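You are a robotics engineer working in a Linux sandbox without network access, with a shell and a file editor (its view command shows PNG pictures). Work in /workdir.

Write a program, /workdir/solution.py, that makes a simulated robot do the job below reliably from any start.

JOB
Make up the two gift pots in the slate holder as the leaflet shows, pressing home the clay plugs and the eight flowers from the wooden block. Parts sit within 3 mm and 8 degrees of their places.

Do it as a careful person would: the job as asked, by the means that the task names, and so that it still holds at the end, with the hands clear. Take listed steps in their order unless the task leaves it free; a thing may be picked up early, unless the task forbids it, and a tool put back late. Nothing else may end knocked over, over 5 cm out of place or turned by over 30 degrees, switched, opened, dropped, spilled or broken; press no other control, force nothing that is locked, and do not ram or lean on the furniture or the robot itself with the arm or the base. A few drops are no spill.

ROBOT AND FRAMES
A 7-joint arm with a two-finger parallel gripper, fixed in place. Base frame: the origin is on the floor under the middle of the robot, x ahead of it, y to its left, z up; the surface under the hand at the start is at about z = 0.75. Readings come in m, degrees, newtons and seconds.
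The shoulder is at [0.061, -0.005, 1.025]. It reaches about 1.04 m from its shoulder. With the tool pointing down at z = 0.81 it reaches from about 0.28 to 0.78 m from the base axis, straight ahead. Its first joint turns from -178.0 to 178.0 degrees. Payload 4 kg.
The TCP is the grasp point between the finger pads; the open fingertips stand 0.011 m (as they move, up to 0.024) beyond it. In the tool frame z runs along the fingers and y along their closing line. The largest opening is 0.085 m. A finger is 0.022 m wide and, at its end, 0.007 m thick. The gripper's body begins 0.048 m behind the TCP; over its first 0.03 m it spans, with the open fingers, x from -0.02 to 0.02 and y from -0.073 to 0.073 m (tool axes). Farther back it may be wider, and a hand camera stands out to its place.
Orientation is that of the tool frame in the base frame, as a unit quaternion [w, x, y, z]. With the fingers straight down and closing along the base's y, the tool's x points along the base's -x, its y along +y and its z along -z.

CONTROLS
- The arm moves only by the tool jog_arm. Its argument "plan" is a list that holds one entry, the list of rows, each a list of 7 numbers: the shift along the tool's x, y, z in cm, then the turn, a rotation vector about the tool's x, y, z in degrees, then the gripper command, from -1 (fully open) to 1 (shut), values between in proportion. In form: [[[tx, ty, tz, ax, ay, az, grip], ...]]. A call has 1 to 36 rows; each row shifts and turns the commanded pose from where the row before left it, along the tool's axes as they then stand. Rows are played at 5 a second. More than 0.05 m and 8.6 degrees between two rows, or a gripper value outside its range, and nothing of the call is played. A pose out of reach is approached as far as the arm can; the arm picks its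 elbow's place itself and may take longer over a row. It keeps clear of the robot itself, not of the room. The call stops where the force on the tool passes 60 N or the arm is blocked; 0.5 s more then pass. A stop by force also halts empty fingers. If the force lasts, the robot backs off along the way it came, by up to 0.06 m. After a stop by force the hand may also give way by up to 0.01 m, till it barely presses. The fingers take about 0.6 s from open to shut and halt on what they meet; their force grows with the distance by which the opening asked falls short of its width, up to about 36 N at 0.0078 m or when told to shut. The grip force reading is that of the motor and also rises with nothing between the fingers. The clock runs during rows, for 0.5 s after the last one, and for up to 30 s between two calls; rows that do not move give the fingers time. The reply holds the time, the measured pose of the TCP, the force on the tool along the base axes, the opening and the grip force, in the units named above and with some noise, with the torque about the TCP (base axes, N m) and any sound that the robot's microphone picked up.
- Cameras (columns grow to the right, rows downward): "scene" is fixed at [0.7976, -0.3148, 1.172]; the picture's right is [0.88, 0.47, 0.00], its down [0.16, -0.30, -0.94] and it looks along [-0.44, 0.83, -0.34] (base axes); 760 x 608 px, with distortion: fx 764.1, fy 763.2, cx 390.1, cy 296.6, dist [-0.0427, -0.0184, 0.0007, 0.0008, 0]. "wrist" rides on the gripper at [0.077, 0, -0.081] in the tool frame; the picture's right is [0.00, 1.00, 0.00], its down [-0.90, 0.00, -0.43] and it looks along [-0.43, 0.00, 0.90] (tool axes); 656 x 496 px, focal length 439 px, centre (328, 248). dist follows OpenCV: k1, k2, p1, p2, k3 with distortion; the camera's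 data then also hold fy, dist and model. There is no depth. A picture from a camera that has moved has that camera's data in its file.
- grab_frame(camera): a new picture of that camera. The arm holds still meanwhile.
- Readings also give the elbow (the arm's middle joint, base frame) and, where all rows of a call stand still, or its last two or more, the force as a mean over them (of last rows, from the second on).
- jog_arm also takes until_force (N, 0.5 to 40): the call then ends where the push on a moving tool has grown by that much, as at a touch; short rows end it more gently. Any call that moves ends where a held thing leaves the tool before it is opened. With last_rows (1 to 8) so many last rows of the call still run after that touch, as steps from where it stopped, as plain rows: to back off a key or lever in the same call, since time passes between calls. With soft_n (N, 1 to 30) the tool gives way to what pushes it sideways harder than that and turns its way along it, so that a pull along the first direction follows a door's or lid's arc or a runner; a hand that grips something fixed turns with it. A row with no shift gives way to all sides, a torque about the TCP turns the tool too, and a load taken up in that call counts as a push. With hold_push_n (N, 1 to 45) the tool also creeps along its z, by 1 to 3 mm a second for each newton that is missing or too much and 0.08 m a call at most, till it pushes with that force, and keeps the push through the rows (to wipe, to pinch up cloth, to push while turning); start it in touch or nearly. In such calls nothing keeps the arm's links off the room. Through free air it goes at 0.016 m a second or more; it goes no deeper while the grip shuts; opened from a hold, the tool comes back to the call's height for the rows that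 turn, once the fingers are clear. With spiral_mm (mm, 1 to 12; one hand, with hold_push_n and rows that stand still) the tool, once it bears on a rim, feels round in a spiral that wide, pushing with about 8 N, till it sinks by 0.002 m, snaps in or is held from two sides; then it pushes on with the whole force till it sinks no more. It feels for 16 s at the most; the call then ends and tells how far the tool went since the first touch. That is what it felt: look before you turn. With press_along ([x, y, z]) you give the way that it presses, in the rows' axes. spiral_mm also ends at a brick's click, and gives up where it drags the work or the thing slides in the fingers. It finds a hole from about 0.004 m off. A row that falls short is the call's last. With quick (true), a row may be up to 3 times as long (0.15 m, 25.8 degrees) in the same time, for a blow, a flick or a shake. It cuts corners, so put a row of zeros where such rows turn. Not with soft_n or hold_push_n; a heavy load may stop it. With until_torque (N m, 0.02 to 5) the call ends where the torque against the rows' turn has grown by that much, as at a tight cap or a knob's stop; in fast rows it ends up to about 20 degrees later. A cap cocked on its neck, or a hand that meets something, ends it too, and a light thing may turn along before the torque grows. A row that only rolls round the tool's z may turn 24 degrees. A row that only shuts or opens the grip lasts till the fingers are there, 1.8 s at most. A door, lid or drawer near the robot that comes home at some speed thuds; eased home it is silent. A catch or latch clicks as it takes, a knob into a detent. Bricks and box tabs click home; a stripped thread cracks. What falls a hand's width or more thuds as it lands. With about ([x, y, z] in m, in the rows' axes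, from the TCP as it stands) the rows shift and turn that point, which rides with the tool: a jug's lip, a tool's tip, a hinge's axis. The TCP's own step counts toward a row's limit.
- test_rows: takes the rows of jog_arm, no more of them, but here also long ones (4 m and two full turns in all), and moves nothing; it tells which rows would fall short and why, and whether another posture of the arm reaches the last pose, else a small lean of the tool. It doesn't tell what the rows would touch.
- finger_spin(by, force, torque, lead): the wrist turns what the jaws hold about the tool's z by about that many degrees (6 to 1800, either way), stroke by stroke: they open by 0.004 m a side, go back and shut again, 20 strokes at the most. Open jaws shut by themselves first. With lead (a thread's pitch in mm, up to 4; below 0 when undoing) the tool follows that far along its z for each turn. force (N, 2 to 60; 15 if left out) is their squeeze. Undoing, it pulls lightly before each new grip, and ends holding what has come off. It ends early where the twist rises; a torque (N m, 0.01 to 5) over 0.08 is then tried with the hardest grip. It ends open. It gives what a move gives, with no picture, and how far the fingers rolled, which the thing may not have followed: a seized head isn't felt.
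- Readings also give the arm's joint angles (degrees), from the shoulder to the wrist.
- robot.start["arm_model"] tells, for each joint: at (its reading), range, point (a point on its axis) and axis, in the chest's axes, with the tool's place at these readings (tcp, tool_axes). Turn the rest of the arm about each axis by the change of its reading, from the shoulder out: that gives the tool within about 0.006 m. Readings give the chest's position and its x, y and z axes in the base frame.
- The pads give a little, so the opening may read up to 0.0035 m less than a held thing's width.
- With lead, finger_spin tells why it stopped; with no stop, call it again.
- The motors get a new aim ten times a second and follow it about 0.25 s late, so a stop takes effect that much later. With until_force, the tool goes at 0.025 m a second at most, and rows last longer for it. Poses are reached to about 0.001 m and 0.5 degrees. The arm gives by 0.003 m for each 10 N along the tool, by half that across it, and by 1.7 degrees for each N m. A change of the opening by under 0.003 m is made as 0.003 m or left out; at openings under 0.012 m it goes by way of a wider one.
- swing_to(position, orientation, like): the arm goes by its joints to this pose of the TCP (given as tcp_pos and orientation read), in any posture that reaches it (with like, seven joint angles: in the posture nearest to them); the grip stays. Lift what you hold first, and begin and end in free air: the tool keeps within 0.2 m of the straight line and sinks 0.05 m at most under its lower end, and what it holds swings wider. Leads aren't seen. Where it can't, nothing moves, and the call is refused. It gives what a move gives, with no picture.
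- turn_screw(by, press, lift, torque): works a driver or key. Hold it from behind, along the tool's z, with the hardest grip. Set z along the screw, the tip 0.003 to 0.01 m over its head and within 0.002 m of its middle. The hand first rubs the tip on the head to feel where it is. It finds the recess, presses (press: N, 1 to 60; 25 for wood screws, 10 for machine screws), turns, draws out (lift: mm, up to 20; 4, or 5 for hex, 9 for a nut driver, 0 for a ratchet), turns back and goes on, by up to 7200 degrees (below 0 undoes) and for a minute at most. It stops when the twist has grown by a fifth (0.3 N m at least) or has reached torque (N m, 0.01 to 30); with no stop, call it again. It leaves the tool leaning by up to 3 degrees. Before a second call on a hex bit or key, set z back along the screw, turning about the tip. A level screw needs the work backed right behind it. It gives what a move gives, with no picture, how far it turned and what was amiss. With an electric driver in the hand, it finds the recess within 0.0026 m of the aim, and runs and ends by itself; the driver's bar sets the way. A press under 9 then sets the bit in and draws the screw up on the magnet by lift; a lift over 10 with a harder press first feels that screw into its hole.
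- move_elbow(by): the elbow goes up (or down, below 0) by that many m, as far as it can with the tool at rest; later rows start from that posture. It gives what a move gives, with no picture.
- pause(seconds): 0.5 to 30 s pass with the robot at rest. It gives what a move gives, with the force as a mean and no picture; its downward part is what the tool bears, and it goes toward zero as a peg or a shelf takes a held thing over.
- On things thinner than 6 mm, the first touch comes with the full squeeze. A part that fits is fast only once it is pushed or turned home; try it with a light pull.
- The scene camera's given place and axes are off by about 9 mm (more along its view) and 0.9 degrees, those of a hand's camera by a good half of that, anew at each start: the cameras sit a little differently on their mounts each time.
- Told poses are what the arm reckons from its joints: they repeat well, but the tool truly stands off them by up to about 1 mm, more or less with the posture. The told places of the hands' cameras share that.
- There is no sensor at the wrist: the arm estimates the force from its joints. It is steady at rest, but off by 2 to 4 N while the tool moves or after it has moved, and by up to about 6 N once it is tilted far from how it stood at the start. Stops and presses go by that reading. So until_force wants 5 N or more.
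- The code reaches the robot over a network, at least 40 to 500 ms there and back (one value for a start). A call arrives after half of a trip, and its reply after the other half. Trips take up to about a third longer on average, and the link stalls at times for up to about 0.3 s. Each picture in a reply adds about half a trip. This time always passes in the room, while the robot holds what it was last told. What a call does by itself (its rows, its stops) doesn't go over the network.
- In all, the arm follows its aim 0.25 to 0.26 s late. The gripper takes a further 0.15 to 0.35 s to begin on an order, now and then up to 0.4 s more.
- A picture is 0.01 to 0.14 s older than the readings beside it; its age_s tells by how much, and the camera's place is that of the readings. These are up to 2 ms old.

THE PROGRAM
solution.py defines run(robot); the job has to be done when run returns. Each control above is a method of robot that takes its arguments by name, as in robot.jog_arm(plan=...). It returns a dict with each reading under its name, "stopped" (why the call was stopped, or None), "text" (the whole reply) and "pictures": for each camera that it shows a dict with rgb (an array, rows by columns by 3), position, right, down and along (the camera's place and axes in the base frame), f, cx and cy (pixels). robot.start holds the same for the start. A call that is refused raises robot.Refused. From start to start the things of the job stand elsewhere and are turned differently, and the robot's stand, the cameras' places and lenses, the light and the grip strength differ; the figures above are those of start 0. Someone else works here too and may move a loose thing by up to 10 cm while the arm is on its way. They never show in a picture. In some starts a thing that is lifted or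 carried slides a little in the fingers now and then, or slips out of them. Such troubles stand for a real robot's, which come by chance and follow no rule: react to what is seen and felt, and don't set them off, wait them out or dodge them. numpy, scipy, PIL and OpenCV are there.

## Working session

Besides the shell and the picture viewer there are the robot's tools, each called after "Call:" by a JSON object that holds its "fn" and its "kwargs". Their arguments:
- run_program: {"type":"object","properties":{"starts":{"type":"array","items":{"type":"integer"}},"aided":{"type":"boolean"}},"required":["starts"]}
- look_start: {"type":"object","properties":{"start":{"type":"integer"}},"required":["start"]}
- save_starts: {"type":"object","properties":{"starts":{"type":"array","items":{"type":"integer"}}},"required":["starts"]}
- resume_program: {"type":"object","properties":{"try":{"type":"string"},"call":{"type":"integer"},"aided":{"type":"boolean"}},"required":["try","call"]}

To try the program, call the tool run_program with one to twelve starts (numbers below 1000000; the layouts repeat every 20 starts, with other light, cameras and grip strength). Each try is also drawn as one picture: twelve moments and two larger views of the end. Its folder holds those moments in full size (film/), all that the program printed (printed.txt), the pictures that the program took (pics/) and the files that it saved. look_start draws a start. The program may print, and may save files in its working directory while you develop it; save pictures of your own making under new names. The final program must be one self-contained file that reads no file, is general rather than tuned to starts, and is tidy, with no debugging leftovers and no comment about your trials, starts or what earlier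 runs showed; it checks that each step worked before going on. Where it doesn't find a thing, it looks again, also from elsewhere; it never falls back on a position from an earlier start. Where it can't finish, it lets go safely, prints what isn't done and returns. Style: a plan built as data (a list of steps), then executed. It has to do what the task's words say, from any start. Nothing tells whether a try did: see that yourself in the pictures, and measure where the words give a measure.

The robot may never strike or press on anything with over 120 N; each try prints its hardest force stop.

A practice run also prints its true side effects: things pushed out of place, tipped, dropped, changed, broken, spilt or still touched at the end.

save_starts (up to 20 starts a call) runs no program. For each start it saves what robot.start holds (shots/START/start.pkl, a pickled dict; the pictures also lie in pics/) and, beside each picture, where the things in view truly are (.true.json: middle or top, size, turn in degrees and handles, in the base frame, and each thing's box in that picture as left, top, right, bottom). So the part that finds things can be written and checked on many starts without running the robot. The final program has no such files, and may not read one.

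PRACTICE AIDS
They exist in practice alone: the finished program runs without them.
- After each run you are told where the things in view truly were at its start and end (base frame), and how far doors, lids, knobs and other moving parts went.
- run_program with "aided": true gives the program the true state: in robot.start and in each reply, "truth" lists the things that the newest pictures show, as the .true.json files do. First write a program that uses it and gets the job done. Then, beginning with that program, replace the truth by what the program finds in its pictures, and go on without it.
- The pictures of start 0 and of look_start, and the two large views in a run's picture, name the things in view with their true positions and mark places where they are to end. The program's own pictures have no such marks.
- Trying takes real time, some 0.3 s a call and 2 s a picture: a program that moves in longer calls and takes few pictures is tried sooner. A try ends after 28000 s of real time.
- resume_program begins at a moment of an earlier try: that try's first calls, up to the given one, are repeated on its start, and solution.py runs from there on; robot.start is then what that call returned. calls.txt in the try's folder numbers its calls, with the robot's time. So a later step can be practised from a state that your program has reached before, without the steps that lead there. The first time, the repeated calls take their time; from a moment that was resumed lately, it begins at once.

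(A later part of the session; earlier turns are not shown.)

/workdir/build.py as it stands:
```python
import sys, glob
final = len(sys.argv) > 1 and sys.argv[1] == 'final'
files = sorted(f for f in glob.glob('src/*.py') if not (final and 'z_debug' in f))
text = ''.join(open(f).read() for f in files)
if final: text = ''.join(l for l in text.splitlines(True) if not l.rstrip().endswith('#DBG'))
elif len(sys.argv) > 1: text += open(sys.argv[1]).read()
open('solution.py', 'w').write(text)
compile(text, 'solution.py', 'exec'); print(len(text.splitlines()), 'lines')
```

```bash
cd /workdir && cp -r src old/src10 && ls && wc -l src/* && python3 build.py && ls runs | tail -20
```

```text
build.py
collect.py
drift.py
e.py
edit.py
end_check.py
exp.py
final_check.py
h.py
hook_bias.py
hook_drop.py
hook_drop2.py
lib.py
mkexp.py
old
pics
runs
seg.py
shots
slides.py
solution.py
src
start0
t_bias.py
t_board.py
t_col.py
t_conf.py
t_drag.py
t_drop.py
t_end.py
t_fail.py
t_find.py
t_hand.py
t_hold.py
t_label.py
t_lean.py
t_lean2.py
t_lean3.py
t_lie.py
t_lief.py
t_loc.py
t_loc2.py
t_loc3.py
t_ly.py
t_mask.py
t_mount.py
t_rack.py
t_rack2.py
t_slide.py
t_slide2.py
t_slide3.py
t_tip.py
t_tip2.py
t_told.py
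t_yaw.py
t_yaw2.py
t_yaw3.py
t_yaw4.py
t_yaw5.py
t_z.py
util.py
v
  271 src/a_geometry.py
  178 src/b_vision.py
  177 src/c_arm.py
  286 src/d_bench.py
  742 src/e_job.py
   50 src/z_debug.py
 1704 total
1704 lines
051_start143
051_start144
051_start145
052_start145
053_start142
053_start143
053_start144
053_start145
054_start145
055_start145
056_start145
057_start145
058_start145
058_start146
058_start147
058_start148
058_start149
058_start150
059_start147
060_start148
```

```bash
cd /workdir && cat src/e_job.py
```

```text
# ---------------------------------------------------------------- the work

HEADINGS = range(0, 360, 15)
SAFE_GAP = 0.012  # the room that the hand likes to have round it
RELEASE = 0.012  # how far the fingers open to let go
CUP_TILTS = {tilt: tilt / 8 for tilt in (0, 12, 20, 28, 36, 44, 52)}  # of the hand on an upright pot or plug, with their costs
FLOWER_TILTS = {tilt: abs(tilt) / 4 for tilt in (0, 8, 15, -15, -25)}


def likest(options, T):
    """Of (tool pose, cost) pairs, the pose that is turned most like T."""
    return min((S for S, _ in options), key=lambda S: norm(S[:3, :3] - T[:3, :3]))


def can_stand(hold):
    """Whether a part, held like this, can be stood up with the hand clear of the board."""
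    return apply(inverse(hold), np.vstack(HAND_BOXES))[:, 2].min() > 0.025


def can_plant(hold):
    """Whether a flower, held like this, has its stem along the fingers or can be swivelled there."""
    return abs(hold[1, 2]) < 0.25 and hold[2, 2] < 0.2


class Worker:
    """Carries out the steps of the plan."""

    def __init__(self, robot):
        self.robot, self.arm, self.bench = robot, Arm(robot), Bench()
        self.held, self.hold = None, None  # the part in the fingers, and its pose in the tool frame
        self.width = 0  # the opening at which they hold it
        self.misses = 0  # how often a fallen flower was grasped at in vain

    # ---- getting about

    def cheapest(self, options, width, without=None, standoff=0.0, sequel=None):
        """Of (tool pose, cost) pairs the cheapest that is within reach and has room for the hand, with its cost.

        Scant room adds to the cost, and so does what sequel(pose) gives for the move that is to follow.
        """
        obstacles = self.bench.obstacles(without) if self.bench.poses else np.zeros((0, 3))
        priced = [(T, cost + abs(roll_of(T)) / 200 + abs(roll_of(T) - roll_of(self.arm.at)) / 200) for T, cost in options]
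        choice, least = None, np.inf
        for T, cost in sorted(priced, key=lambda option: option[1]):
            if cost < least and within_reach(T) and within_reach(raised(T, standoff)):
                gap = min(clearance(T, width, obstacles), SAFE_GAP)
                cost += 2.5 * (SAFE_GAP - gap) / (max(gap, 0) + 0.001) if gap > -0.005 else np.inf
                cost += sequel(T) if sequel and cost < least else 0
                choice, least = (T, cost) if cost < least else (choice, least)
        return choice, least

    def choose(self, options, width, without=None, standoff=0.0, sequel=None):
        choice, _ = self.cheapest(options, width, without, standoff, sequel)
        if choice is None:
            raise Setback("the hand cannot get there")
        debug("choose", choice[:3, 3], "roll", roll_of(choice), "lean", 180 - tilt_of(choice), "gap", clearance(choice, width, self.bench.obstacles(without)) if self.bench.poses else 1, "cost", _)  #DBG
        return choice

    def travel(self, goal):
        """Up, across and down, with the hand and its load clear of all that stands near the way.

        An arm that falls short, or has become twisted with its hand empty, swings there by its joints.
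        """
        arm = self.arm
        load = [apply(self.hold, self.held.shape.body)] if self.held else []
        points = np.vstack(finger_boxes(arm.width) + HAND_BOXES + load)
        hang = max(-(points @ T[2, :3]).min() for T in (arm.at, goal))
        z = self.bench.highest_between(arm.at[:3, 3], goal[:3, 3]) + hang + 0.02
        start, end = (drawn_in(at_height(T, max(z, T[2, 3]))) for T in (arm.at, goal))
        arm.move(start, start, end, end, end, goal)
        for T in (arm.at, start):
            if arm.met_something() or alike(arm.at, goal, 0.04) and (self.held or not arm.is_twisted()):
                break
            arm.move(drawn_in(at_height(T, max(z + 0.05, T[2, 3]))))
            arm.swing_to(drawn_in(raised(end, 0.05)))
            arm.move(end, end, goal)
        self.check_grip()
        if arm.met_something() or not alike(arm.at, goal, 0.04):
            raise Setback("the arm was stopped on its way")
        if not alike(arm.at, goal, 0.004):
            arm.move(goal)

    def vantage(self, eyes, target):
        """A tool pose that puts the camera at one of the eyes, the first preferred, with the target well in view."""
        options = []
        for rank, eye in enumerate(eyes):
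            for heading in HEADINGS:
                R = hand_down(heading, 25)
                sight = (R @ TOLD_MOUNT[:3, :3]).T @ (target - eye)
                options.append((pose(eye - R @ TOLD_MOUNT[:3, 3], R), rank + 4 * max(0, sight[1] / sight[2] - 0.15)))
        return self.choose(options, OPEN)

    def above(self, spot, height, aside=(0, 0, 0)):
        """A tool pose for looking down on a spot, from as nearly overhead (or this far aside) as the arm can."""
        out = np.r_[spot[:2] - SHOULDER[:2], 0]
        eyes = [SHOULDER + unit(out) * r + aside for r in np.linspace(norm(out), 0.5, 6)]
        return self.vantage([np.r_[eye[:2], BOARD_TOP + height] for eye in eyes], np.r_[spot[:2], BOARD_TOP])

    def look_from(self, tool):
        self.travel(tool)
        return self.look()

    def look(self):
        """A picture in which the part in the fingers has been checked, and then blanked out."""
        view = self.arm.look()
        self.check_grip()
        if not self.held:
            return view
        if self.held in FLOWERS: debug_hold(self, self.hold)  #DBG
        if self.held not in FLOWERS:
            self.check_hold(view)
        return view.without([apply(view.tool @ self.hold, hull) for hull in self.held.shape.hulls])

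    def lookouts(self, part):
        """Where to look for a part: where it was last, then places all over the board."""
        last = [self.bench.poses[part][:3, 3]] if part in self.bench.poses else []
        spots = apply(self.bench.board, grid((-0.18, -0.36, 0.05, 0.27), (-0.06, 0.1), [0]))
        return last + sorted(spots, key=lambda spot: norm(spot - last[0]) if last else 0)

    def seek(self, part):
        for spot in self.lookouts(part):
            if self.bench.find(part, [self.look_from(self.above(spot, 0.48 if self.held else 0.4))]):
                return
        raise Setback(f"the {part.name} is not to be seen")

    def look_round(self, spot, height):
        """Three views of a spot, from as many sides."""
        out = unit((spot - SHOULDER) * [1, 1, 0])
        return [self.look_from(self.above(spot, height, turn("z", a) @ out * height / 4)) for a in (70, 180, -70)]

    def locate(self, flower):
        """Look for a fallen flower, first from high up and then closely."""
        bench = self.bench
        self.arm.open_to(OPEN)
        for spot in self.lookouts(flower):
            if bench.find_flower(flower, self.look_round(spot, 0.42), 0.3):
                spot = apply(bench.poses[flower], 0.7 * flower.waist * UP)
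                if bench.find_flower(flower, self.look_round(spot, 0.27 + (spot[2] - BOARD_TOP) / 2), 0.4):
                    return
        raise Setback(f"the {flower.name} is not to be seen")

    def approach(self, part, options, width, standoff, without=None, sequel=None):
        """Look at a part from over the best of the tool poses that options() gives, following it if it has moved.

        Gives that tool pose, brought up to date.
        """
        for _ in range(4):
            goal = self.choose(options(), width, without, standoff, sequel)
            if self.bench.confirm(part, self.look_from(raised(goal, standoff))):
                return likest(options(), goal)
            self.seek(HOLDER if part in self.bench.seated else part)
        raise Setback(f"the {part.name} does not stay in sight")

    # ---- the first look round

    def survey(self):
        """Find the board and all that stands on it. The scene camera points roughly at the work."""
        arm, bench = self.arm, self.bench
        scene = self.robot.start["pictures"]["scene"]
        eye, along = np.array(scene["position"]), np.array(scene["along"])
        ahead = bearing(eye + along * (0.9 - eye[2]) / along[2] - SHOULDER)
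        arm.calibrate()
        arm.move(at_height(arm.at, 1.16))
        views = []
        for offset in (-25, 0, 25, 50, -50):
            tool = self.above(SHOULDER + turn("z", ahead + offset) @ [0.55, 0, 0], 0.55)
            arm.swing_to(tool)
            views.append(self.look_from(tool))
            if len(views) >= 3 and bench.find_board(views):
                break
        else:
            raise Setback("the board is not to be seen")
        parts = (HOLDER, BLOCK, BLUE_POT, GREEN_PLUG, BROWN_PLUG, WHITE_POT)
        for part in [part for part in parts if not bench.find(part, views)]:
            self.seek(part)

    def true_up_camera(self):
        """A thing must seem to be in the same place with the hand turned either way: adjust the camera's mount so."""
        arm, bench = self.arm, self.bench
        part = min((HOLDER, BLOCK), key=lambda part: abs(norm((bench.poses[part][:3, 3] - SHOULDER)[:2]) - 0.45))
        out = (bench.poses[part][:3, 3] - SHOULDER) * [1, 1, 0]
        spot = np.r_[SHOULDER[:2] + unit(out[:2]) * np.clip(norm(out), 0.35, 0.64), 0.96]
        places, slopes = [], []
        for side in (90, -90):
            view = self.look_from(pose(spot, hand_down(bearing(out) + side)))
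            if not bench.confirm(part, view):
                self.seek(part)
                raise Setback(f"the {part.name} has moved")
            places.append(middle(part.shape, bench.poses[part]))
            slopes.append(np.cross(view.tool[:3, :2].T, places[-1] - view.tool[:3, 3]).T[:2])
        error = np.r_[np.degrees(np.linalg.solve(slopes[0] - slopes[1], (places[1] - places[0])[:2])), 0]
        debug("true up", error)  #DBG
        if norm(error) > 2:
            raise Setback(f"the {part.name} has moved")
        arm.mount = pose(rotation=turn(error, norm(error))) @ arm.mount

    def count_flowers(self):
        self.survey_rack()
        if any(self.bench.has_lost(flower) for flower in FLOWERS):
            raise Setback("not all flowers are to be seen")

    def survey_rack(self):
        bench = self.bench
        self.arm.open_to(OPEN)
        for _ in range(3):
            views = self.look_round(bench.poses[BLOCK][:3, 3], 0.4)
            if all(bench.confirm(BLOCK, view) for view in views):
                return bench.read_rack(views)
            self.seek(BLOCK)
        raise Setback("the flower block does not stay in sight")

    def face_holder(self):
        """The holder's front is the side with the lettering; left and right are as seen from there."""
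        bench = self.bench
        for sideways in (0, 0.1, -0.1):
            for _ in range(2):
                holder = bench.poses[HOLDER] = bench.poses[HOLDER] @ pose(rotation=turn("z", 180))
                eyes = apply(holder, [(sideways, -0.042 - slope * h, h) for slope in (0.48, 0.38) for h in (0.4, 0.32, 0.25)])
                view = self.look_from(self.vantage(eyes, holder[:3, 3]))
                if not bench.confirm(HOLDER, view):
                    self.seek(HOLDER)
                elif lettering(view, bench.poses[HOLDER]) > 0.25:
                    debug("lettering", lettering(view, bench.poses[HOLDER]))  #DBG
                    return
        raise Setback("the holder's lettering is not to be seen")

    # ---- taking and letting go

    def grasps(self, part, T):
        """Tool poses that take a part at pose T by its waist, with their costs."""
        waist, axis, options = apply(T, part.waist * UP), T[:3, 2], []
        depth = 0.01 if part in FLOWERS else 0.013 if part.shape is POT else 0.005
        if tilt_of(T) < 20:
            tilts = FLOWER_TILTS if part in FLOWERS else CUP_TILTS
            return [(holding(waist, hand_down(heading, tilt), part.width, depth), cost)
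                    for heading in HEADINGS for tilt, cost in tilts.items()]
        for heading, tilt in grid(bearing(axis) + np.array([0, 180]), span(48, 4)):
            grasp = holding(apply(T, 0.046 * UP), hand_down(heading, tilt), part.width, 0.012)
            options.append((grasp, abs(tilt) / 30 + (0 if can_stand(inverse(grasp) @ T) else 15)))
        return options

    def fallen_grasps(self, flower, points, width, depth):
        """Tool poses that close across a fallen flower at one of these points, with their costs."""
        T, options = self.bench.poses[flower], []
        headings = bearing(T[:3, 2]) + np.array((0, 180) if tilt_of(T) > 30 else HEADINGS)
        for point in points:
            for heading, tilt in grid(headings, span(24, 6)):
                grasp = holding(point, hand_down(heading, tilt), width, depth)
                pads = apply(grasp, np.vstack(finger_boxes(width + RELEASE)[:2]))
                lift = max(0, (self.bench.ground_under(pads) - pads[:, 2]).max() - 0.001)
                interim = width == STEM_WIDTH or not can_plant(inverse(grasp) @ T)
                options.append((raised(grasp, lift), abs(tilt) / 4 + 8 * interim + 8000 * max(0, lift - depth / 3)))
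        return options

    def grips(self):
        return abs(self.arm.width - self.width) < min(0.0035, self.width / 2)

    def close_on(self, part, T, grasp, width=None):
        """Go down to the grasp and shut the fingers on the part at pose T."""
        arm, self.width = self.arm, width or part.width
        arm.move(backed(grasp, 0.05))
        if arm.feel_toward(grasp, 8) > 0.005:
            raise Setback(f"something is in the way to the {part.name}")
        arm.centre_on(grasp)
        arm.squeeze(self.width, fully=part not in FLOWERS)
        if not self.grips():
            raise Setback(f"the fingers did not get the {part.name}")
        self.held, self.hold = part, inverse(arm.at) @ T
        self.hold[1, 3] -= apply(self.hold, part.waist * UP)[1]

    def pick(self, part, sequel):
        """Take a loose part, standing or lying, after a fresh look at it. sequel(hold) prices what is to follow."""
        arm, bench, opening = self.arm, self.bench, min(part.width + 0.022, OPEN)
        arm.open_to(opening)
        grasp = self.approach(part, lambda: self.grasps(part, bench.poses[part]), opening, 0.07, part,
                              lambda grasp: sequel(inverse(grasp) @ bench.poses[part]))
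        self.close_on(part, bench.poses[part], grasp)
        del bench.poses[part]
        arm.move(raised(arm.at, 0.02), step=0.01)

    def check_grip(self):
        """If the held part has gone, note where it may have landed."""
        part = self.held
        if part and not self.grips():
            self.bench.poses[part], self.held = pose([*self.arm.at[:2, 3], BOARD_TOP]), None
            raise Setback(f"the {part.name} slipped out of the fingers")

    def check_hold(self, view):
        """See whether a pot or plug has slid in the fingers."""
        shape, T = self.held.shape, view.tool @ self.hold
        slides = grid(span(0.006, 0.001), [0], span(0.012, 0.001)) @ view.tool[:3, :3].T
< truncated lines 294-457 >
...     self.misses = 0
                self.drag_clear(flower)
                continue
            arm.open_to(width + RELEASE)
            self.travel(raised(grasp, 0.07))
            self.close_on(flower, T, grasp, width)
            self.misses = 0
            del bench.poses[flower]
            arm.move(raised(arm.at, 0.03), step=0.01)
            self.look()  #DBG
            if width == flower.width and can_plant(self.hold):
                return
            self.set_aside()
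        raise Setback(f"the {flower.name} cannot be taken by its head")

    def account_for(self, flower, place):
        """A missing flower may be in the block after all, stand in the hole that it was meant for, or have fallen."""
        bench = self.bench
        self.survey_rack()
        if bench.has_lost(flower):
            views = self.look_round(bench.poses[place[0]][:3, 3], 0.4)
            if not any(bench.confirm(HOLDER, view) for view in views):
                self.seek(HOLDER)
                raise Setback(f"the {HOLDER.name} has moved")
            if not self.note_planted(flower, place, views):
                self.retrieve(flower)
        bench.poses.pop(flower, None)

    def swivel_stem(self, sequel):
        """Swivel a flower that was picked up lying between the fingers, by bearing its stem's end against the board's edge."""
        arm, bench, flower, hold = self.arm, self.bench, self.held, self.hold
        bend = np.degrees(np.arctan2(-hold[0, 2], -hold[2, 2]))
        holds = {tilt: turned(hold, apply(hold, flower.waist * UP), turn("y", -bend - tilt)) for tilt in FLOWER_TILTS}
        tilt = min(holds, key=lambda tilt: FLOWER_TILTS[tilt] + sequel(holds[tilt]))

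        def starts():
            ways = [(spot, hand_down(bearing(out * bend), slant * np.sign(bend) - bend), slant)
                    for spot, out in bench.board_edges() for slant in (25, 32, 39, 46)]
            return [(pose(spot + 0.0035 * UP - R @ hold[:3, 3], R), slant / 10) for spot, R, slant in ways]

        def arc(start):
            axis, slant = start[:3, 1], bend + np.degrees(np.arcsin(start[2, 0]))
            tip, head = apply(start @ hold, [0 * UP, flower.waist * UP])
            return [turned(turned(start, head, turn(axis, s * (bend + tilt))), tip, turn(axis, -s * slant))
                    for s in np.linspace(0, 1, 7)]

        def price(start):
            stretch = 30 * max(0, norm((start[:3, 3] - SHOULDER)[:2]) - 0.55)
            return 5 * norm(start[:3, 3] - arm.at[:3, 3]) + stretch + self.cheapest([(arc(start)[-1], 0)], flower.width)[1]

        chosen = self.choose(starts(), flower.width, None, 0.05, price)
        bench.refit_board(self.look_from(self.above(chosen[:3, 3], 0.3)))
        start = min((T for T, _ in starts()), key=lambda T: norm(T - chosen))
        off_edge = pose(0.01 * np.sign(bend) * np.cross(start[:3, 1], UP)) @ start
        debug("swivel", bend, tilt, start[:3, 3], off_edge[:3, 3], arc(start)[-1][:3, 3], 180 - tilt_of(start))  #DBG
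        self.travel(raised(off_edge, 0.02))
        if not arm.move(off_edge):
            raise Setback("the board's edge is out of reach")
        arm.move(*arc(start), step=0.004)
        self.note_stem_end(apply(start, hold[:3, 3]), arm.at)
        arm.move(raised(arm.at, 0.02))

    def note_stem_end(self, point, tool):
        """With the tool at this pose the held flower's stem is known to run from its head toward the point."""
        T = tool @ self.hold
        head = middle(self.held.shape, T)
        debug_hold(self, inverse(tool) @ turned(T, head, aligning(T[:3, 2], head - point)))  #DBG
        self.hold = inverse(tool) @ turned(T, head, aligning(T[:3, 2], head - point))

    def sight_stem(self, near):
        """Hold the flower before the bare board, near this tool pose, and see where its stem ends."""
        bench, flower = self.bench, self.held
        near = pose([*near[:2, 3], 1.0], aligning(near[:3, 2], -UP) @ near[:3, :3])
        things = np.vstack(bench.bodies())
        options = []
        for shift in disc(0.15, 0.025):
            T = pose(shift) @ near
            eye, tip = (T @ self.arm.mount)[:3, 3], (T @ self.hold)[:3, 3]
            ray = unit(tip - eye)
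            behind = apply(inverse(bench.board), eye + ray * (BOARD_TOP - eye[2]) / ray[2])
            room = min(norm(np.cross(things - eye, ray), axis=1).min(), (BOARD.size / 2 - np.abs(behind))[:2].min())
            options.append((T, 5 * norm(shift) + 100 * max(0, 0.04 - room)))
        view = self.look_from(self.choose(options, flower.width))
        tip, head = apply(view.tool @ self.hold, [0 * UP, flower.waist * UP])
        pixel = stem_tip(view, head, tip)
        if pixel is not None:
            eye, ray = view.camera[:3, 3], view.ray(pixel)
            end = eye + ray * ((head - eye) @ ray + np.sqrt(max(0, flower.waist ** 2 - norm(np.cross(head - eye, ray)) ** 2)))
            if angle(end - head, tip - head) < 30:
                return self.note_stem_end(end, view.tool)
        self.set_aside()
        raise Setback(f"the stem of the {flower.name} did not hang as it should")

    def plantings(self, hold, plug, hole):
        """Tool poses that have a stem, held like this, home in its hole."""
        foot = self.bench.in_plug(plug, hole)[:3, 3]
        outward = yaw_of(self.bench.poses[plug]) + bearing(HOLES[hole])
        stem = hand_down(outward) @ hold[:3, 2]
        upright = turn(np.cross(stem, UP), max(0, angle(stem, UP) - 1.5)) @ hand_down(outward)
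        return [(pose(foot - R @ hold[:3, 3], R), 0) for R in (turn("z", heading) @ upright for heading in HEADINGS)]

    def aim(self, plug, hole):
        """Bring the held flower's stem over its hole by sight. Gives the tool pose at which it is home."""
        bench, flower, width = self.bench, self.held, self.held.width + RELEASE / 2
        for _ in range(3):
            self.sight_stem(self.choose(self.plantings(self.hold, plug, hole), width, plug, 0.06))
            home = self.approach(plug, lambda: self.plantings(self.hold, plug, hole), width, 0.06, plug)
            if not self.arm.move(raised(home, PLANTED_DEPTH + 0.008), step=0.015):
                raise Setback(f"the arm does not get over the {plug.name}")
            view = self.look()
            if not bench.stem_strays(flower, view.tool @ self.hold, view):
                break
        if not bench.confirm(plug, view, 0.003):
            raise Setback(f"the {plug.name} has moved")
        error = bench.in_plug(plug, hole)[:3, 3] - (view.tool @ self.hold)[:3, 3]
        debug("aim", error * 1000)  #DBG
        return pose(error) @ view.tool

    def insert(self, plug, hole):
        """Feel the held flower's stem into its hole, and push it till it snaps or slides in the fingers."""
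        arm, bench, flower = self.arm, self.bench, self.held
        home, snaps = self.aim(plug, hole), arm.snaps
        arm.move(raised(home, PLANTED_DEPTH + 0.006))
        idle = arm.push
        for _ in range(4):
            before = arm.at[2, 3]
            left = arm.feel_toward(raised(home, 0.001), 5, step=0.0015)
            if left < 0.002 or arm.snaps > snaps or before - arm.at[2, 3] < 0.0006:
                break
        if left > 0.008 and arm.snaps == snaps and self.grips():
            short = PLANTED_DEPTH - 0.001 - (arm.at[2, 3] - home[2, 3])
            debug("short", short * 1000)  #DBG
            self.hold = inverse(arm.at) @ raised(arm.at @ self.hold, short if short > -0.009 else 0)
            raise Setback(f"the {flower.name} does not go in")
        for deeper in (0, 0.004, 0.008, 0.012):  # the head may sit higher in the fingers than was thought
            bears, before = arm.push > idle + 3, arm.at[2, 3]
            if not self.grips() or self.press(raised(home, -deeper), snaps, 22) or bears:
                break
        debug("depth", (home[2, 3] - arm.at[2, 3] + PLANTED_DEPTH) * 1000, "snap", arm.snaps - snaps)  #DBG
        if arm.snaps == snaps and self.grips():
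            if arm.push < idle + 3 or bench.stem_strays(flower, arm.at @ self.hold, arm.look()):
                self.hold = inverse(arm.at) @ raised(arm.at @ self.hold, bears * (before - arm.at[2, 3]))
                raise Setback(f"the stem of the {flower.name} has missed its hole")

    def check_upright(self, place):
        """A flower that is home stands upright. One that leans is drawn out again."""
        arm, bench, flower = self.arm, self.bench, self.bench.planted[place]
        opening = flower.width + RELEASE
        arm.open_to(opening)
        self.approach(place[0], lambda: self.grasps(flower, bench.in_plug(*place)), opening, 0.06, place)
        T = bench.leaning(place, self.look())
        if tilt_of(T) > 3.5:
            del bench.planted[place]
            self.close_on(flower, T, likest(self.grasps(flower, T), arm.at))
            self.draw_out_of(place[0])
            raise Setback(f"the {flower.name} stood askew in its hole")

    def note_planted(self, flower, place, views):
        """Whether each view shows the flower's head over its hole. If so it is noted as standing there."""
        bench = self.bench
        debug("head", [bench.has_colour(flower, bench.in_plug(*place), [view]) for view in views])  #DBG
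        if all(bench.has_colour(flower, bench.in_plug(*place), [view]) > 0.3 for view in views):
            bench.planted[place] = flower
        return place in bench.planted

    def plant(self, flower, plug, hole):
        """Set a flower into its hole, see that it stands there, and press it till it snaps home."""
        arm, bench, place, snaps = self.arm, self.bench, (plug, hole), self.arm.snaps

        def price(hold):
            return self.cheapest(self.plantings(hold, plug, hole), flower.width + RELEASE / 2, plug, 0.07)[1]

        if not self.held and bench.has_lost(flower):
            self.account_for(flower, place)
        if place not in bench.planted:
            if not self.held:
                self.draw_flower(flower, price)
            if abs(self.hold[0, 2]) > 0.7:
                self.swivel_stem(price)
            self.insert(plug, hole)
            self.let_go()
            if not self.note_planted(flower, place, [self.look()]):
                raise Setback(f"the {flower.name} does not stand in its hole")
        if arm.snaps > snaps:
            return
        self.check_upright(place)
        if not self.press_from_above(plug, lambda: apply(bench.in_plug(*place), flower.shape.height * UP), 20, place):
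            del bench.planted[place]
            raise Setback(f"the {flower.name} did not go home")
        if arm.snaps == snaps:
            self.check_upright(place)

    def square_up(self, plug):
        """Planting can nudge a pot round in its socket. If it has, turn it back by its middle flower."""
        arm, bench, place = self.arm, self.bench, (plug, "middle")
        flower = bench.planted[place]
        opening = flower.width + 0.02

        def grasps():
            return self.grasps(flower, bench.in_plug(*place))

        for leeway in (3, 4, 5):
            arm.open_to(opening)
            self.approach(HOLDER, grasps, opening, 0.06, place)
            view = self.look()
            if not bench.confirm(plug, view):
                raise Setback(f"the {plug.name} is not to be seen")
            bench.turn_to_holes(plug, view)
            debug("skew", bench.skew(plug))  #DBG
            if abs(bench.skew(plug)) < leeway:
                return
            self.close_on(flower, bench.in_plug(*place), likest(grasps(), arm.at))
            arm.move(turned(arm.at, bench.poses[plug][:3, 3], turn("z", -bench.skew(plug))))
            self.let_go()
        raise Setback(f"the {plug.name} stays askew")

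    # ---- after a setback, and at the end

    def get_ready(self, afresh):
        """Make ready for a step. A held part is put down in order to start afresh, or if the arm is twisted."""
        if self.held and (afresh or self.arm.is_twisted()):
            self.set_aside()
        self.arm.raise_elbow()

    def recover(self):
        """Come up clear of everything, with the fingers open unless they hold a part."""
        arm = self.arm
        if not self.held and arm.width < OPEN - 0.025:
            arm.open_to(arm.width + 0.02)
        arm.move(at_height(arm.at, max(arm.at[2, 3], 0.95)), step=0.02)

    def finish(self):
        """Put down what is still held, and lift the hand away."""
        self.recover()
        if self.held:
            self.set_aside()
        self.arm.open_to(OPEN)
        self.arm.move(at_height(self.arm.at, max(self.arm.at[2, 3], 1.05)))
        self.look_from(self.above(self.bench.poses[HOLDER][:3, 3], 0.4))  #DBG


# ---------------------------------------------------------------- the plan

OUTER_HOLES = ("front", "back left", "back right")
PLAN = [
    ("look over the bench", Worker.survey, ()),
    ("true up the camera", Worker.true_up_camera, ()),
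    ("count the flowers", Worker.count_flowers, ()),
    ("find the holder's front", Worker.face_holder, ()),
    ("white pot into the left socket", Worker.put_in, (WHITE_POT, "left")),
    ("blue pot into the right socket", Worker.put_in, (BLUE_POT, "right")),
    ("green plug into the white pot", Worker.put_in, (GREEN_PLUG, "left")),
    ("press the green plug home", Worker.press_plug, (GREEN_PLUG,)),
    ("brown plug into the blue pot", Worker.put_in, (BROWN_PLUG, "right")),
    ("press the brown plug home", Worker.press_plug, (BROWN_PLUG,)),
    *[(f"bunny tail into the green plug, {hole}", Worker.plant, (BUNNY_TAIL, GREEN_PLUG, hole)) for hole in OUTER_HOLES],
    *[(f"statice into the brown plug, {hole}", Worker.plant, (STATICE, BROWN_PLUG, hole)) for hole in OUTER_HOLES],
    ("cotton boll into the green plug, middle", Worker.plant, (COTTON_BOLL, GREEN_PLUG, "middle")),
    ("straw flower into the brown plug, middle", Worker.plant, (STRAW_FLOWER, BROWN_PLUG, "middle")),
    ("see that the white pot faces the front", Worker.square_up, (GREEN_PLUG,)),
    ("see that the blue pot faces the front", Worker.square_up, (BROWN_PLUG,)),
]
TRIES = 8


def carry_out(worker, name, action, arguments):
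    for attempt in range(TRIES):
        try:
            debug("=====", name); debug_state(worker, name)  #DBG
            worker.get_ready(afresh=attempt % 3 == 2)
            action(worker, *arguments)
            return True
        except (Setback, worker.robot.Refused) as setback:
            print(f"{name}: {setback}")
            debug("SETBACK", setback)  #DBG
            with suppress(worker.robot.Refused):
                worker.recover()
    return False


def run(robot):
    worker, steps = Worker(robot), list(PLAN)
    while steps and carry_out(worker, *steps[0]):
        steps.pop(0)
    carry_out(worker, "clear the hand", Worker.finish, ())
    print("Not done: " + "; ".join(name for name, *_ in steps) if steps else "Both gift pots are made up.")
```

```bash
cd /workdir && sed -n 288,462p src/e_job.py
```

```text
            raise Setback(f"the {part.name} slipped out of the fingers")

    def check_hold(self, view):
        """See whether a pot or plug has slid in the fingers."""
        shape, T = self.held.shape, view.tool @ self.hold
        slides = grid(span(0.006, 0.001), [0], span(0.012, 0.001)) @ view.tool[:3, :3].T
        slid, _ = best_near(shape, T, slides, span(12, 3), [view], 3, view.tool[:3, 1], coarse=True)
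        (seen, score), = best([fit(shape, T, [view], LOOSE), fit(shape, slid, [view], LOOSE, (10, 6, 4, 3, 2))], 1)
        debug_fit(self.bench, self.held, seen, score, view)  #DBG
        debug_hold(self, inverse(view.tool) @ seen)  #DBG
        if score > SURE and (norm(seen[:3, 3] - T[:3, 3]) > 0.0025 or angle(seen[:3, 2], T[:3, 2]) > 2):
            self.hold = inverse(view.tool) @ seen

    def let_go(self):
        """Open the fingers and lift them clear. Gives the pose at which the part was left."""
        arm, T = self.arm, self.arm.at @ self.hold
        arm.open_to(self.width + RELEASE)
        self.held = None
        arm.move(raised(arm.at, 0.07), step=0.02)
        return T

    def set_aside(self):
        """Put the held part on a free spot of the board: upright if the hand can do that, else lying as it is."""
        arm, bench, part = self.arm, self.bench, self.held
        upright = can_stand(self.hold) and part not in FLOWERS

        def over_origin():
            R = (arm.at @ self.hold)[:3, :3]
            R = aligning(R[:, 2], UP) @ R if upright else R
            body = part.shape.body @ R.T
            return pose(-np.r_[body[:, :2].mean(axis=0), body[:, 2].min()], R) @ inverse(self.hold)

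        spots = apply(bench.board, grid(span(0.28, 0.04), span(0.12, 0.03), [BOARD.height]))
        room = cdist(spots[:, :2], np.vstack(bench.bodies())[:, :2]).min(axis=1)
        out = norm((spots - SHOULDER)[:, :2], axis=1)
        costs = 4 * norm(spots - arm.at[:3, 3], axis=1) + 60 * np.maximum(0, 0.08 - room) + 20 * np.maximum(0, out - 0.55)
        turns = [pose(rotation=turn("z", heading)) @ over_origin() for heading in HEADINGS]
        options = [(pose(spot) @ T, cost) for spot, cost in zip(spots[room > 0.045], costs[room > 0.045]) for T in turns]
        self.look_from(raised(self.choose(options, OPEN, standoff=0.08), 0.08))
        goal = pose([*middle(part.shape, arm.at @ self.hold)[:2], BOARD_TOP]) @ over_origin()
        arm.move(raised(goal, 0.065))
        slack = middle(part.shape, goal @ self.hold)[2] - BOARD_TOP - part.shape.radius if part in FLOWERS else 0
        arm.feel_toward(raised(goal, -0.004 - slack), 6)
        bench.poses[part] = self.let_go()

    def press(self, home, snaps, limit):
        """Push toward the tool pose home in small steps, till there is one more snap than these or the force is at its limit."""
        arm = self.arm
        for _ in range(20):
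            if arm.snaps > snaps or arm.push > limit:
                return True
            if arm.at[2, 3] < home[2, 3] - 0.003:
                break
            arm.move(at_height(home, arm.at[2, 3] - 0.0015))
        return False

    def press_from_above(self, plug, top, limit, without):
        """Press with the shut fingers on the point that top() gives. True if what is there went home."""
        arm = self.arm

        def touches():
            return [(holding(top(), hand_down(heading, tilt), 0, 0), tilt / 4) for heading in HEADINGS for tilt in (0, 10, 20)]

        arm.open_to(0)
        goal, snaps = self.approach(plug, touches, 0, 0.06, without), arm.snaps
        arm.move(raised(goal, 0.01))
        arm.feel_toward(raised(goal, -0.003), 6)
        home = self.press(raised(goal, -0.002), snaps, limit)
        arm.move(raised(goal, 0.06))
        return home

    # ---- pots and plugs

    def put_in(self, part, side):
        """Set a pot into a socket, or a plug into the pot there with one hole to the front."""
        arm, bench = self.arm, self.bench

        def seatings(hold):
            yaws = yaw_of(bench.poses[HOLDER]) + np.array((0, 120, 240) if part.shape is PLUG else HEADINGS)
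            return [(pose(bench.seat(part, side) + 0.004 * UP, turn("z", yaw)) @ inverse(hold), 0) for yaw in yaws]

        def can_be_seated(hold):
            return any(within_reach(T) and within_reach(raised(T, 0.09)) for T, _ in seatings(hold))

        for _ in range(4):
            if not self.held:
                self.pick(part, lambda hold: 0 if tilt_of(bench.poses[part]) > 20 or can_be_seated(hold) else 50)
            if tilt_of(arm.at @ self.hold) < 40 and can_be_seated(self.hold):
                break
            self.set_aside()
        else:
            raise Setback(f"the {part.name} cannot be held so as to go in")
        goal = self.approach(HOLDER, lambda: seatings(self.hold), part.width + RELEASE, 0.08)
        arm.move(raised(goal, 0.05))
        if arm.feel_toward(raised(goal, -0.008), 6) > 0.016:
            raise Setback(f"the {part.name} does not go in")
        arm.move(at_height(goal, arm.at[2, 3]))
        bench.poses[part] = pose(bench.seat(part, side), turn("z", yaw_of(self.let_go())))
        bench.seated[part] = side
        if not self.sits_right(part, self.look()):
            del bench.seated[part]
            raise Setback(f"the {part.name} does not sit right")

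    def sits_right(self, part, view):
        bench = self.bench
        if not bench.confirm(part, view, 0.006):
            return False
        off = bench.poses[part][:3, 3] - bench.seat(part, bench.seated[part])
        skew = bench.skew(part) if part.shape is PLUG else 0
        debug("sits", part.name, off * 1000, skew)  #DBG
        return norm(off[:2]) < 0.003 and abs(off[2]) < 0.005 and abs(skew) < 4

    def press_plug(self, plug):
        if not self.press_from_above(plug, lambda: apply(self.bench.poses[plug], HOLES["middle"]), 32, plug):
            raise Setback(f"the {plug.name} did not go home")
        self.sits_right(plug, self.look())  #DBG

    # ---- flowers

    def draw_out_of(self, base):
        """Lift the held flower out of its hole. If the stem binds and takes the base along, put both back."""
        arm, flower, grasp = self.arm, self.held, self.arm.at
        arm.move(raised(grasp, 0.012), step=0.006)
        if not self.bench.is_unmoved(base, self.look()):
            arm.move(grasp, step=0.004)
            self.let_go()
            raise Setback(f"the {flower.name} sticks in the {base.name}")
        arm.move(raised(grasp, 0.028), step=0.008)

    def draw_flower(self, flower, sequel):
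        """Draw a flower of this kind out of the block, holding it by its head."""
        arm, bench, opening = self.arm, self.bench, flower.width + 0.02
        hole = next(hole for hole in bench.rack if bench.rack[hole] is flower)
        arm.open_to(opening)
        grasp = self.approach(BLOCK, lambda: self.grasps(flower, bench.in_rack(hole)), opening, 0.09, hole,
                              lambda grasp: sequel(inverse(grasp) @ bench.in_rack(hole)))
        del bench.rack[hole]
        self.close_on(flower, bench.in_rack(hole), grasp)
        self.draw_out_of(BLOCK)
        self.look()  #DBG

    def drag_clear(self, flower):
        """Bear on a fallen flower's stem with the shut fingers, and draw it toward where there is most room."""
        arm, T, things = self.arm, self.bench.poses[flower], self.bench.obstacles(flower)
        touches = [(holding(point + np.cross(UP, T[:3, 2]) * aside, hand_down(bearing(T[:3, 2]) + spin), 0, 0), 0)
                   for point in apply(T, flower.shape.stem[:2]) for aside in span(0.004, 0.001) for spin in (0, 180)]
        touch = self.choose(touches, 0, flower, 0.07)
        shift = max(circle([0, 0, 0], 0.04, 24)[:, :3],
                    key=lambda shift: sum(clearance(pose(s * shift) @ touch, 0, things) for s in (0.25, 0.5, 1)))
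        debug("drag", shift)  #DBG
        arm.open_to(0)
        self.travel(raised(touch, 0.07))
        arm.move(raised(touch, 0.03))
        if arm.feel_toward(raised(touch, -0.002), 5, step=0.002) < 0.008:
            arm.move(pose(shift) @ arm.at, step=0.004, hold_push_n=6)
        arm.move(raised(arm.at, 0.05))

    def retrieve(self, flower):
        """Take up a fallen flower across its head. If that cannot be done where it is, it is first brought to a free spot."""
        arm, bench = self.arm, self.bench
        for _ in range(4):
            self.locate(flower)
            T = bench.poses[flower]
            ways = [([middle(flower.shape, T)], flower.width, 0.01), (apply(T, flower.shape.stem), STEM_WIDTH, 0.005)]
            grasp, cost, width = min([(*self.cheapest(self.fallen_grasps(flower, points, width, depth), width + RELEASE, flower, 0.07), width)
                                      for points, width, depth in ways], key=lambda way: way[1])
            debug("ways", (round(float(cost), 1), width * 1000), "misses", self.misses, "tilt", 0 if grasp is None else 180 - tilt_of(grasp))  #DBG
            self.misses += 1
            if cost + 12 * self.misses > 36:
                self.misses = 0
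                self.drag_clear(flower)
                continue
            arm.open_to(width + RELEASE)
            self.travel(raised(grasp, 0.07))
            self.close_on(flower, T, grasp, width)
```

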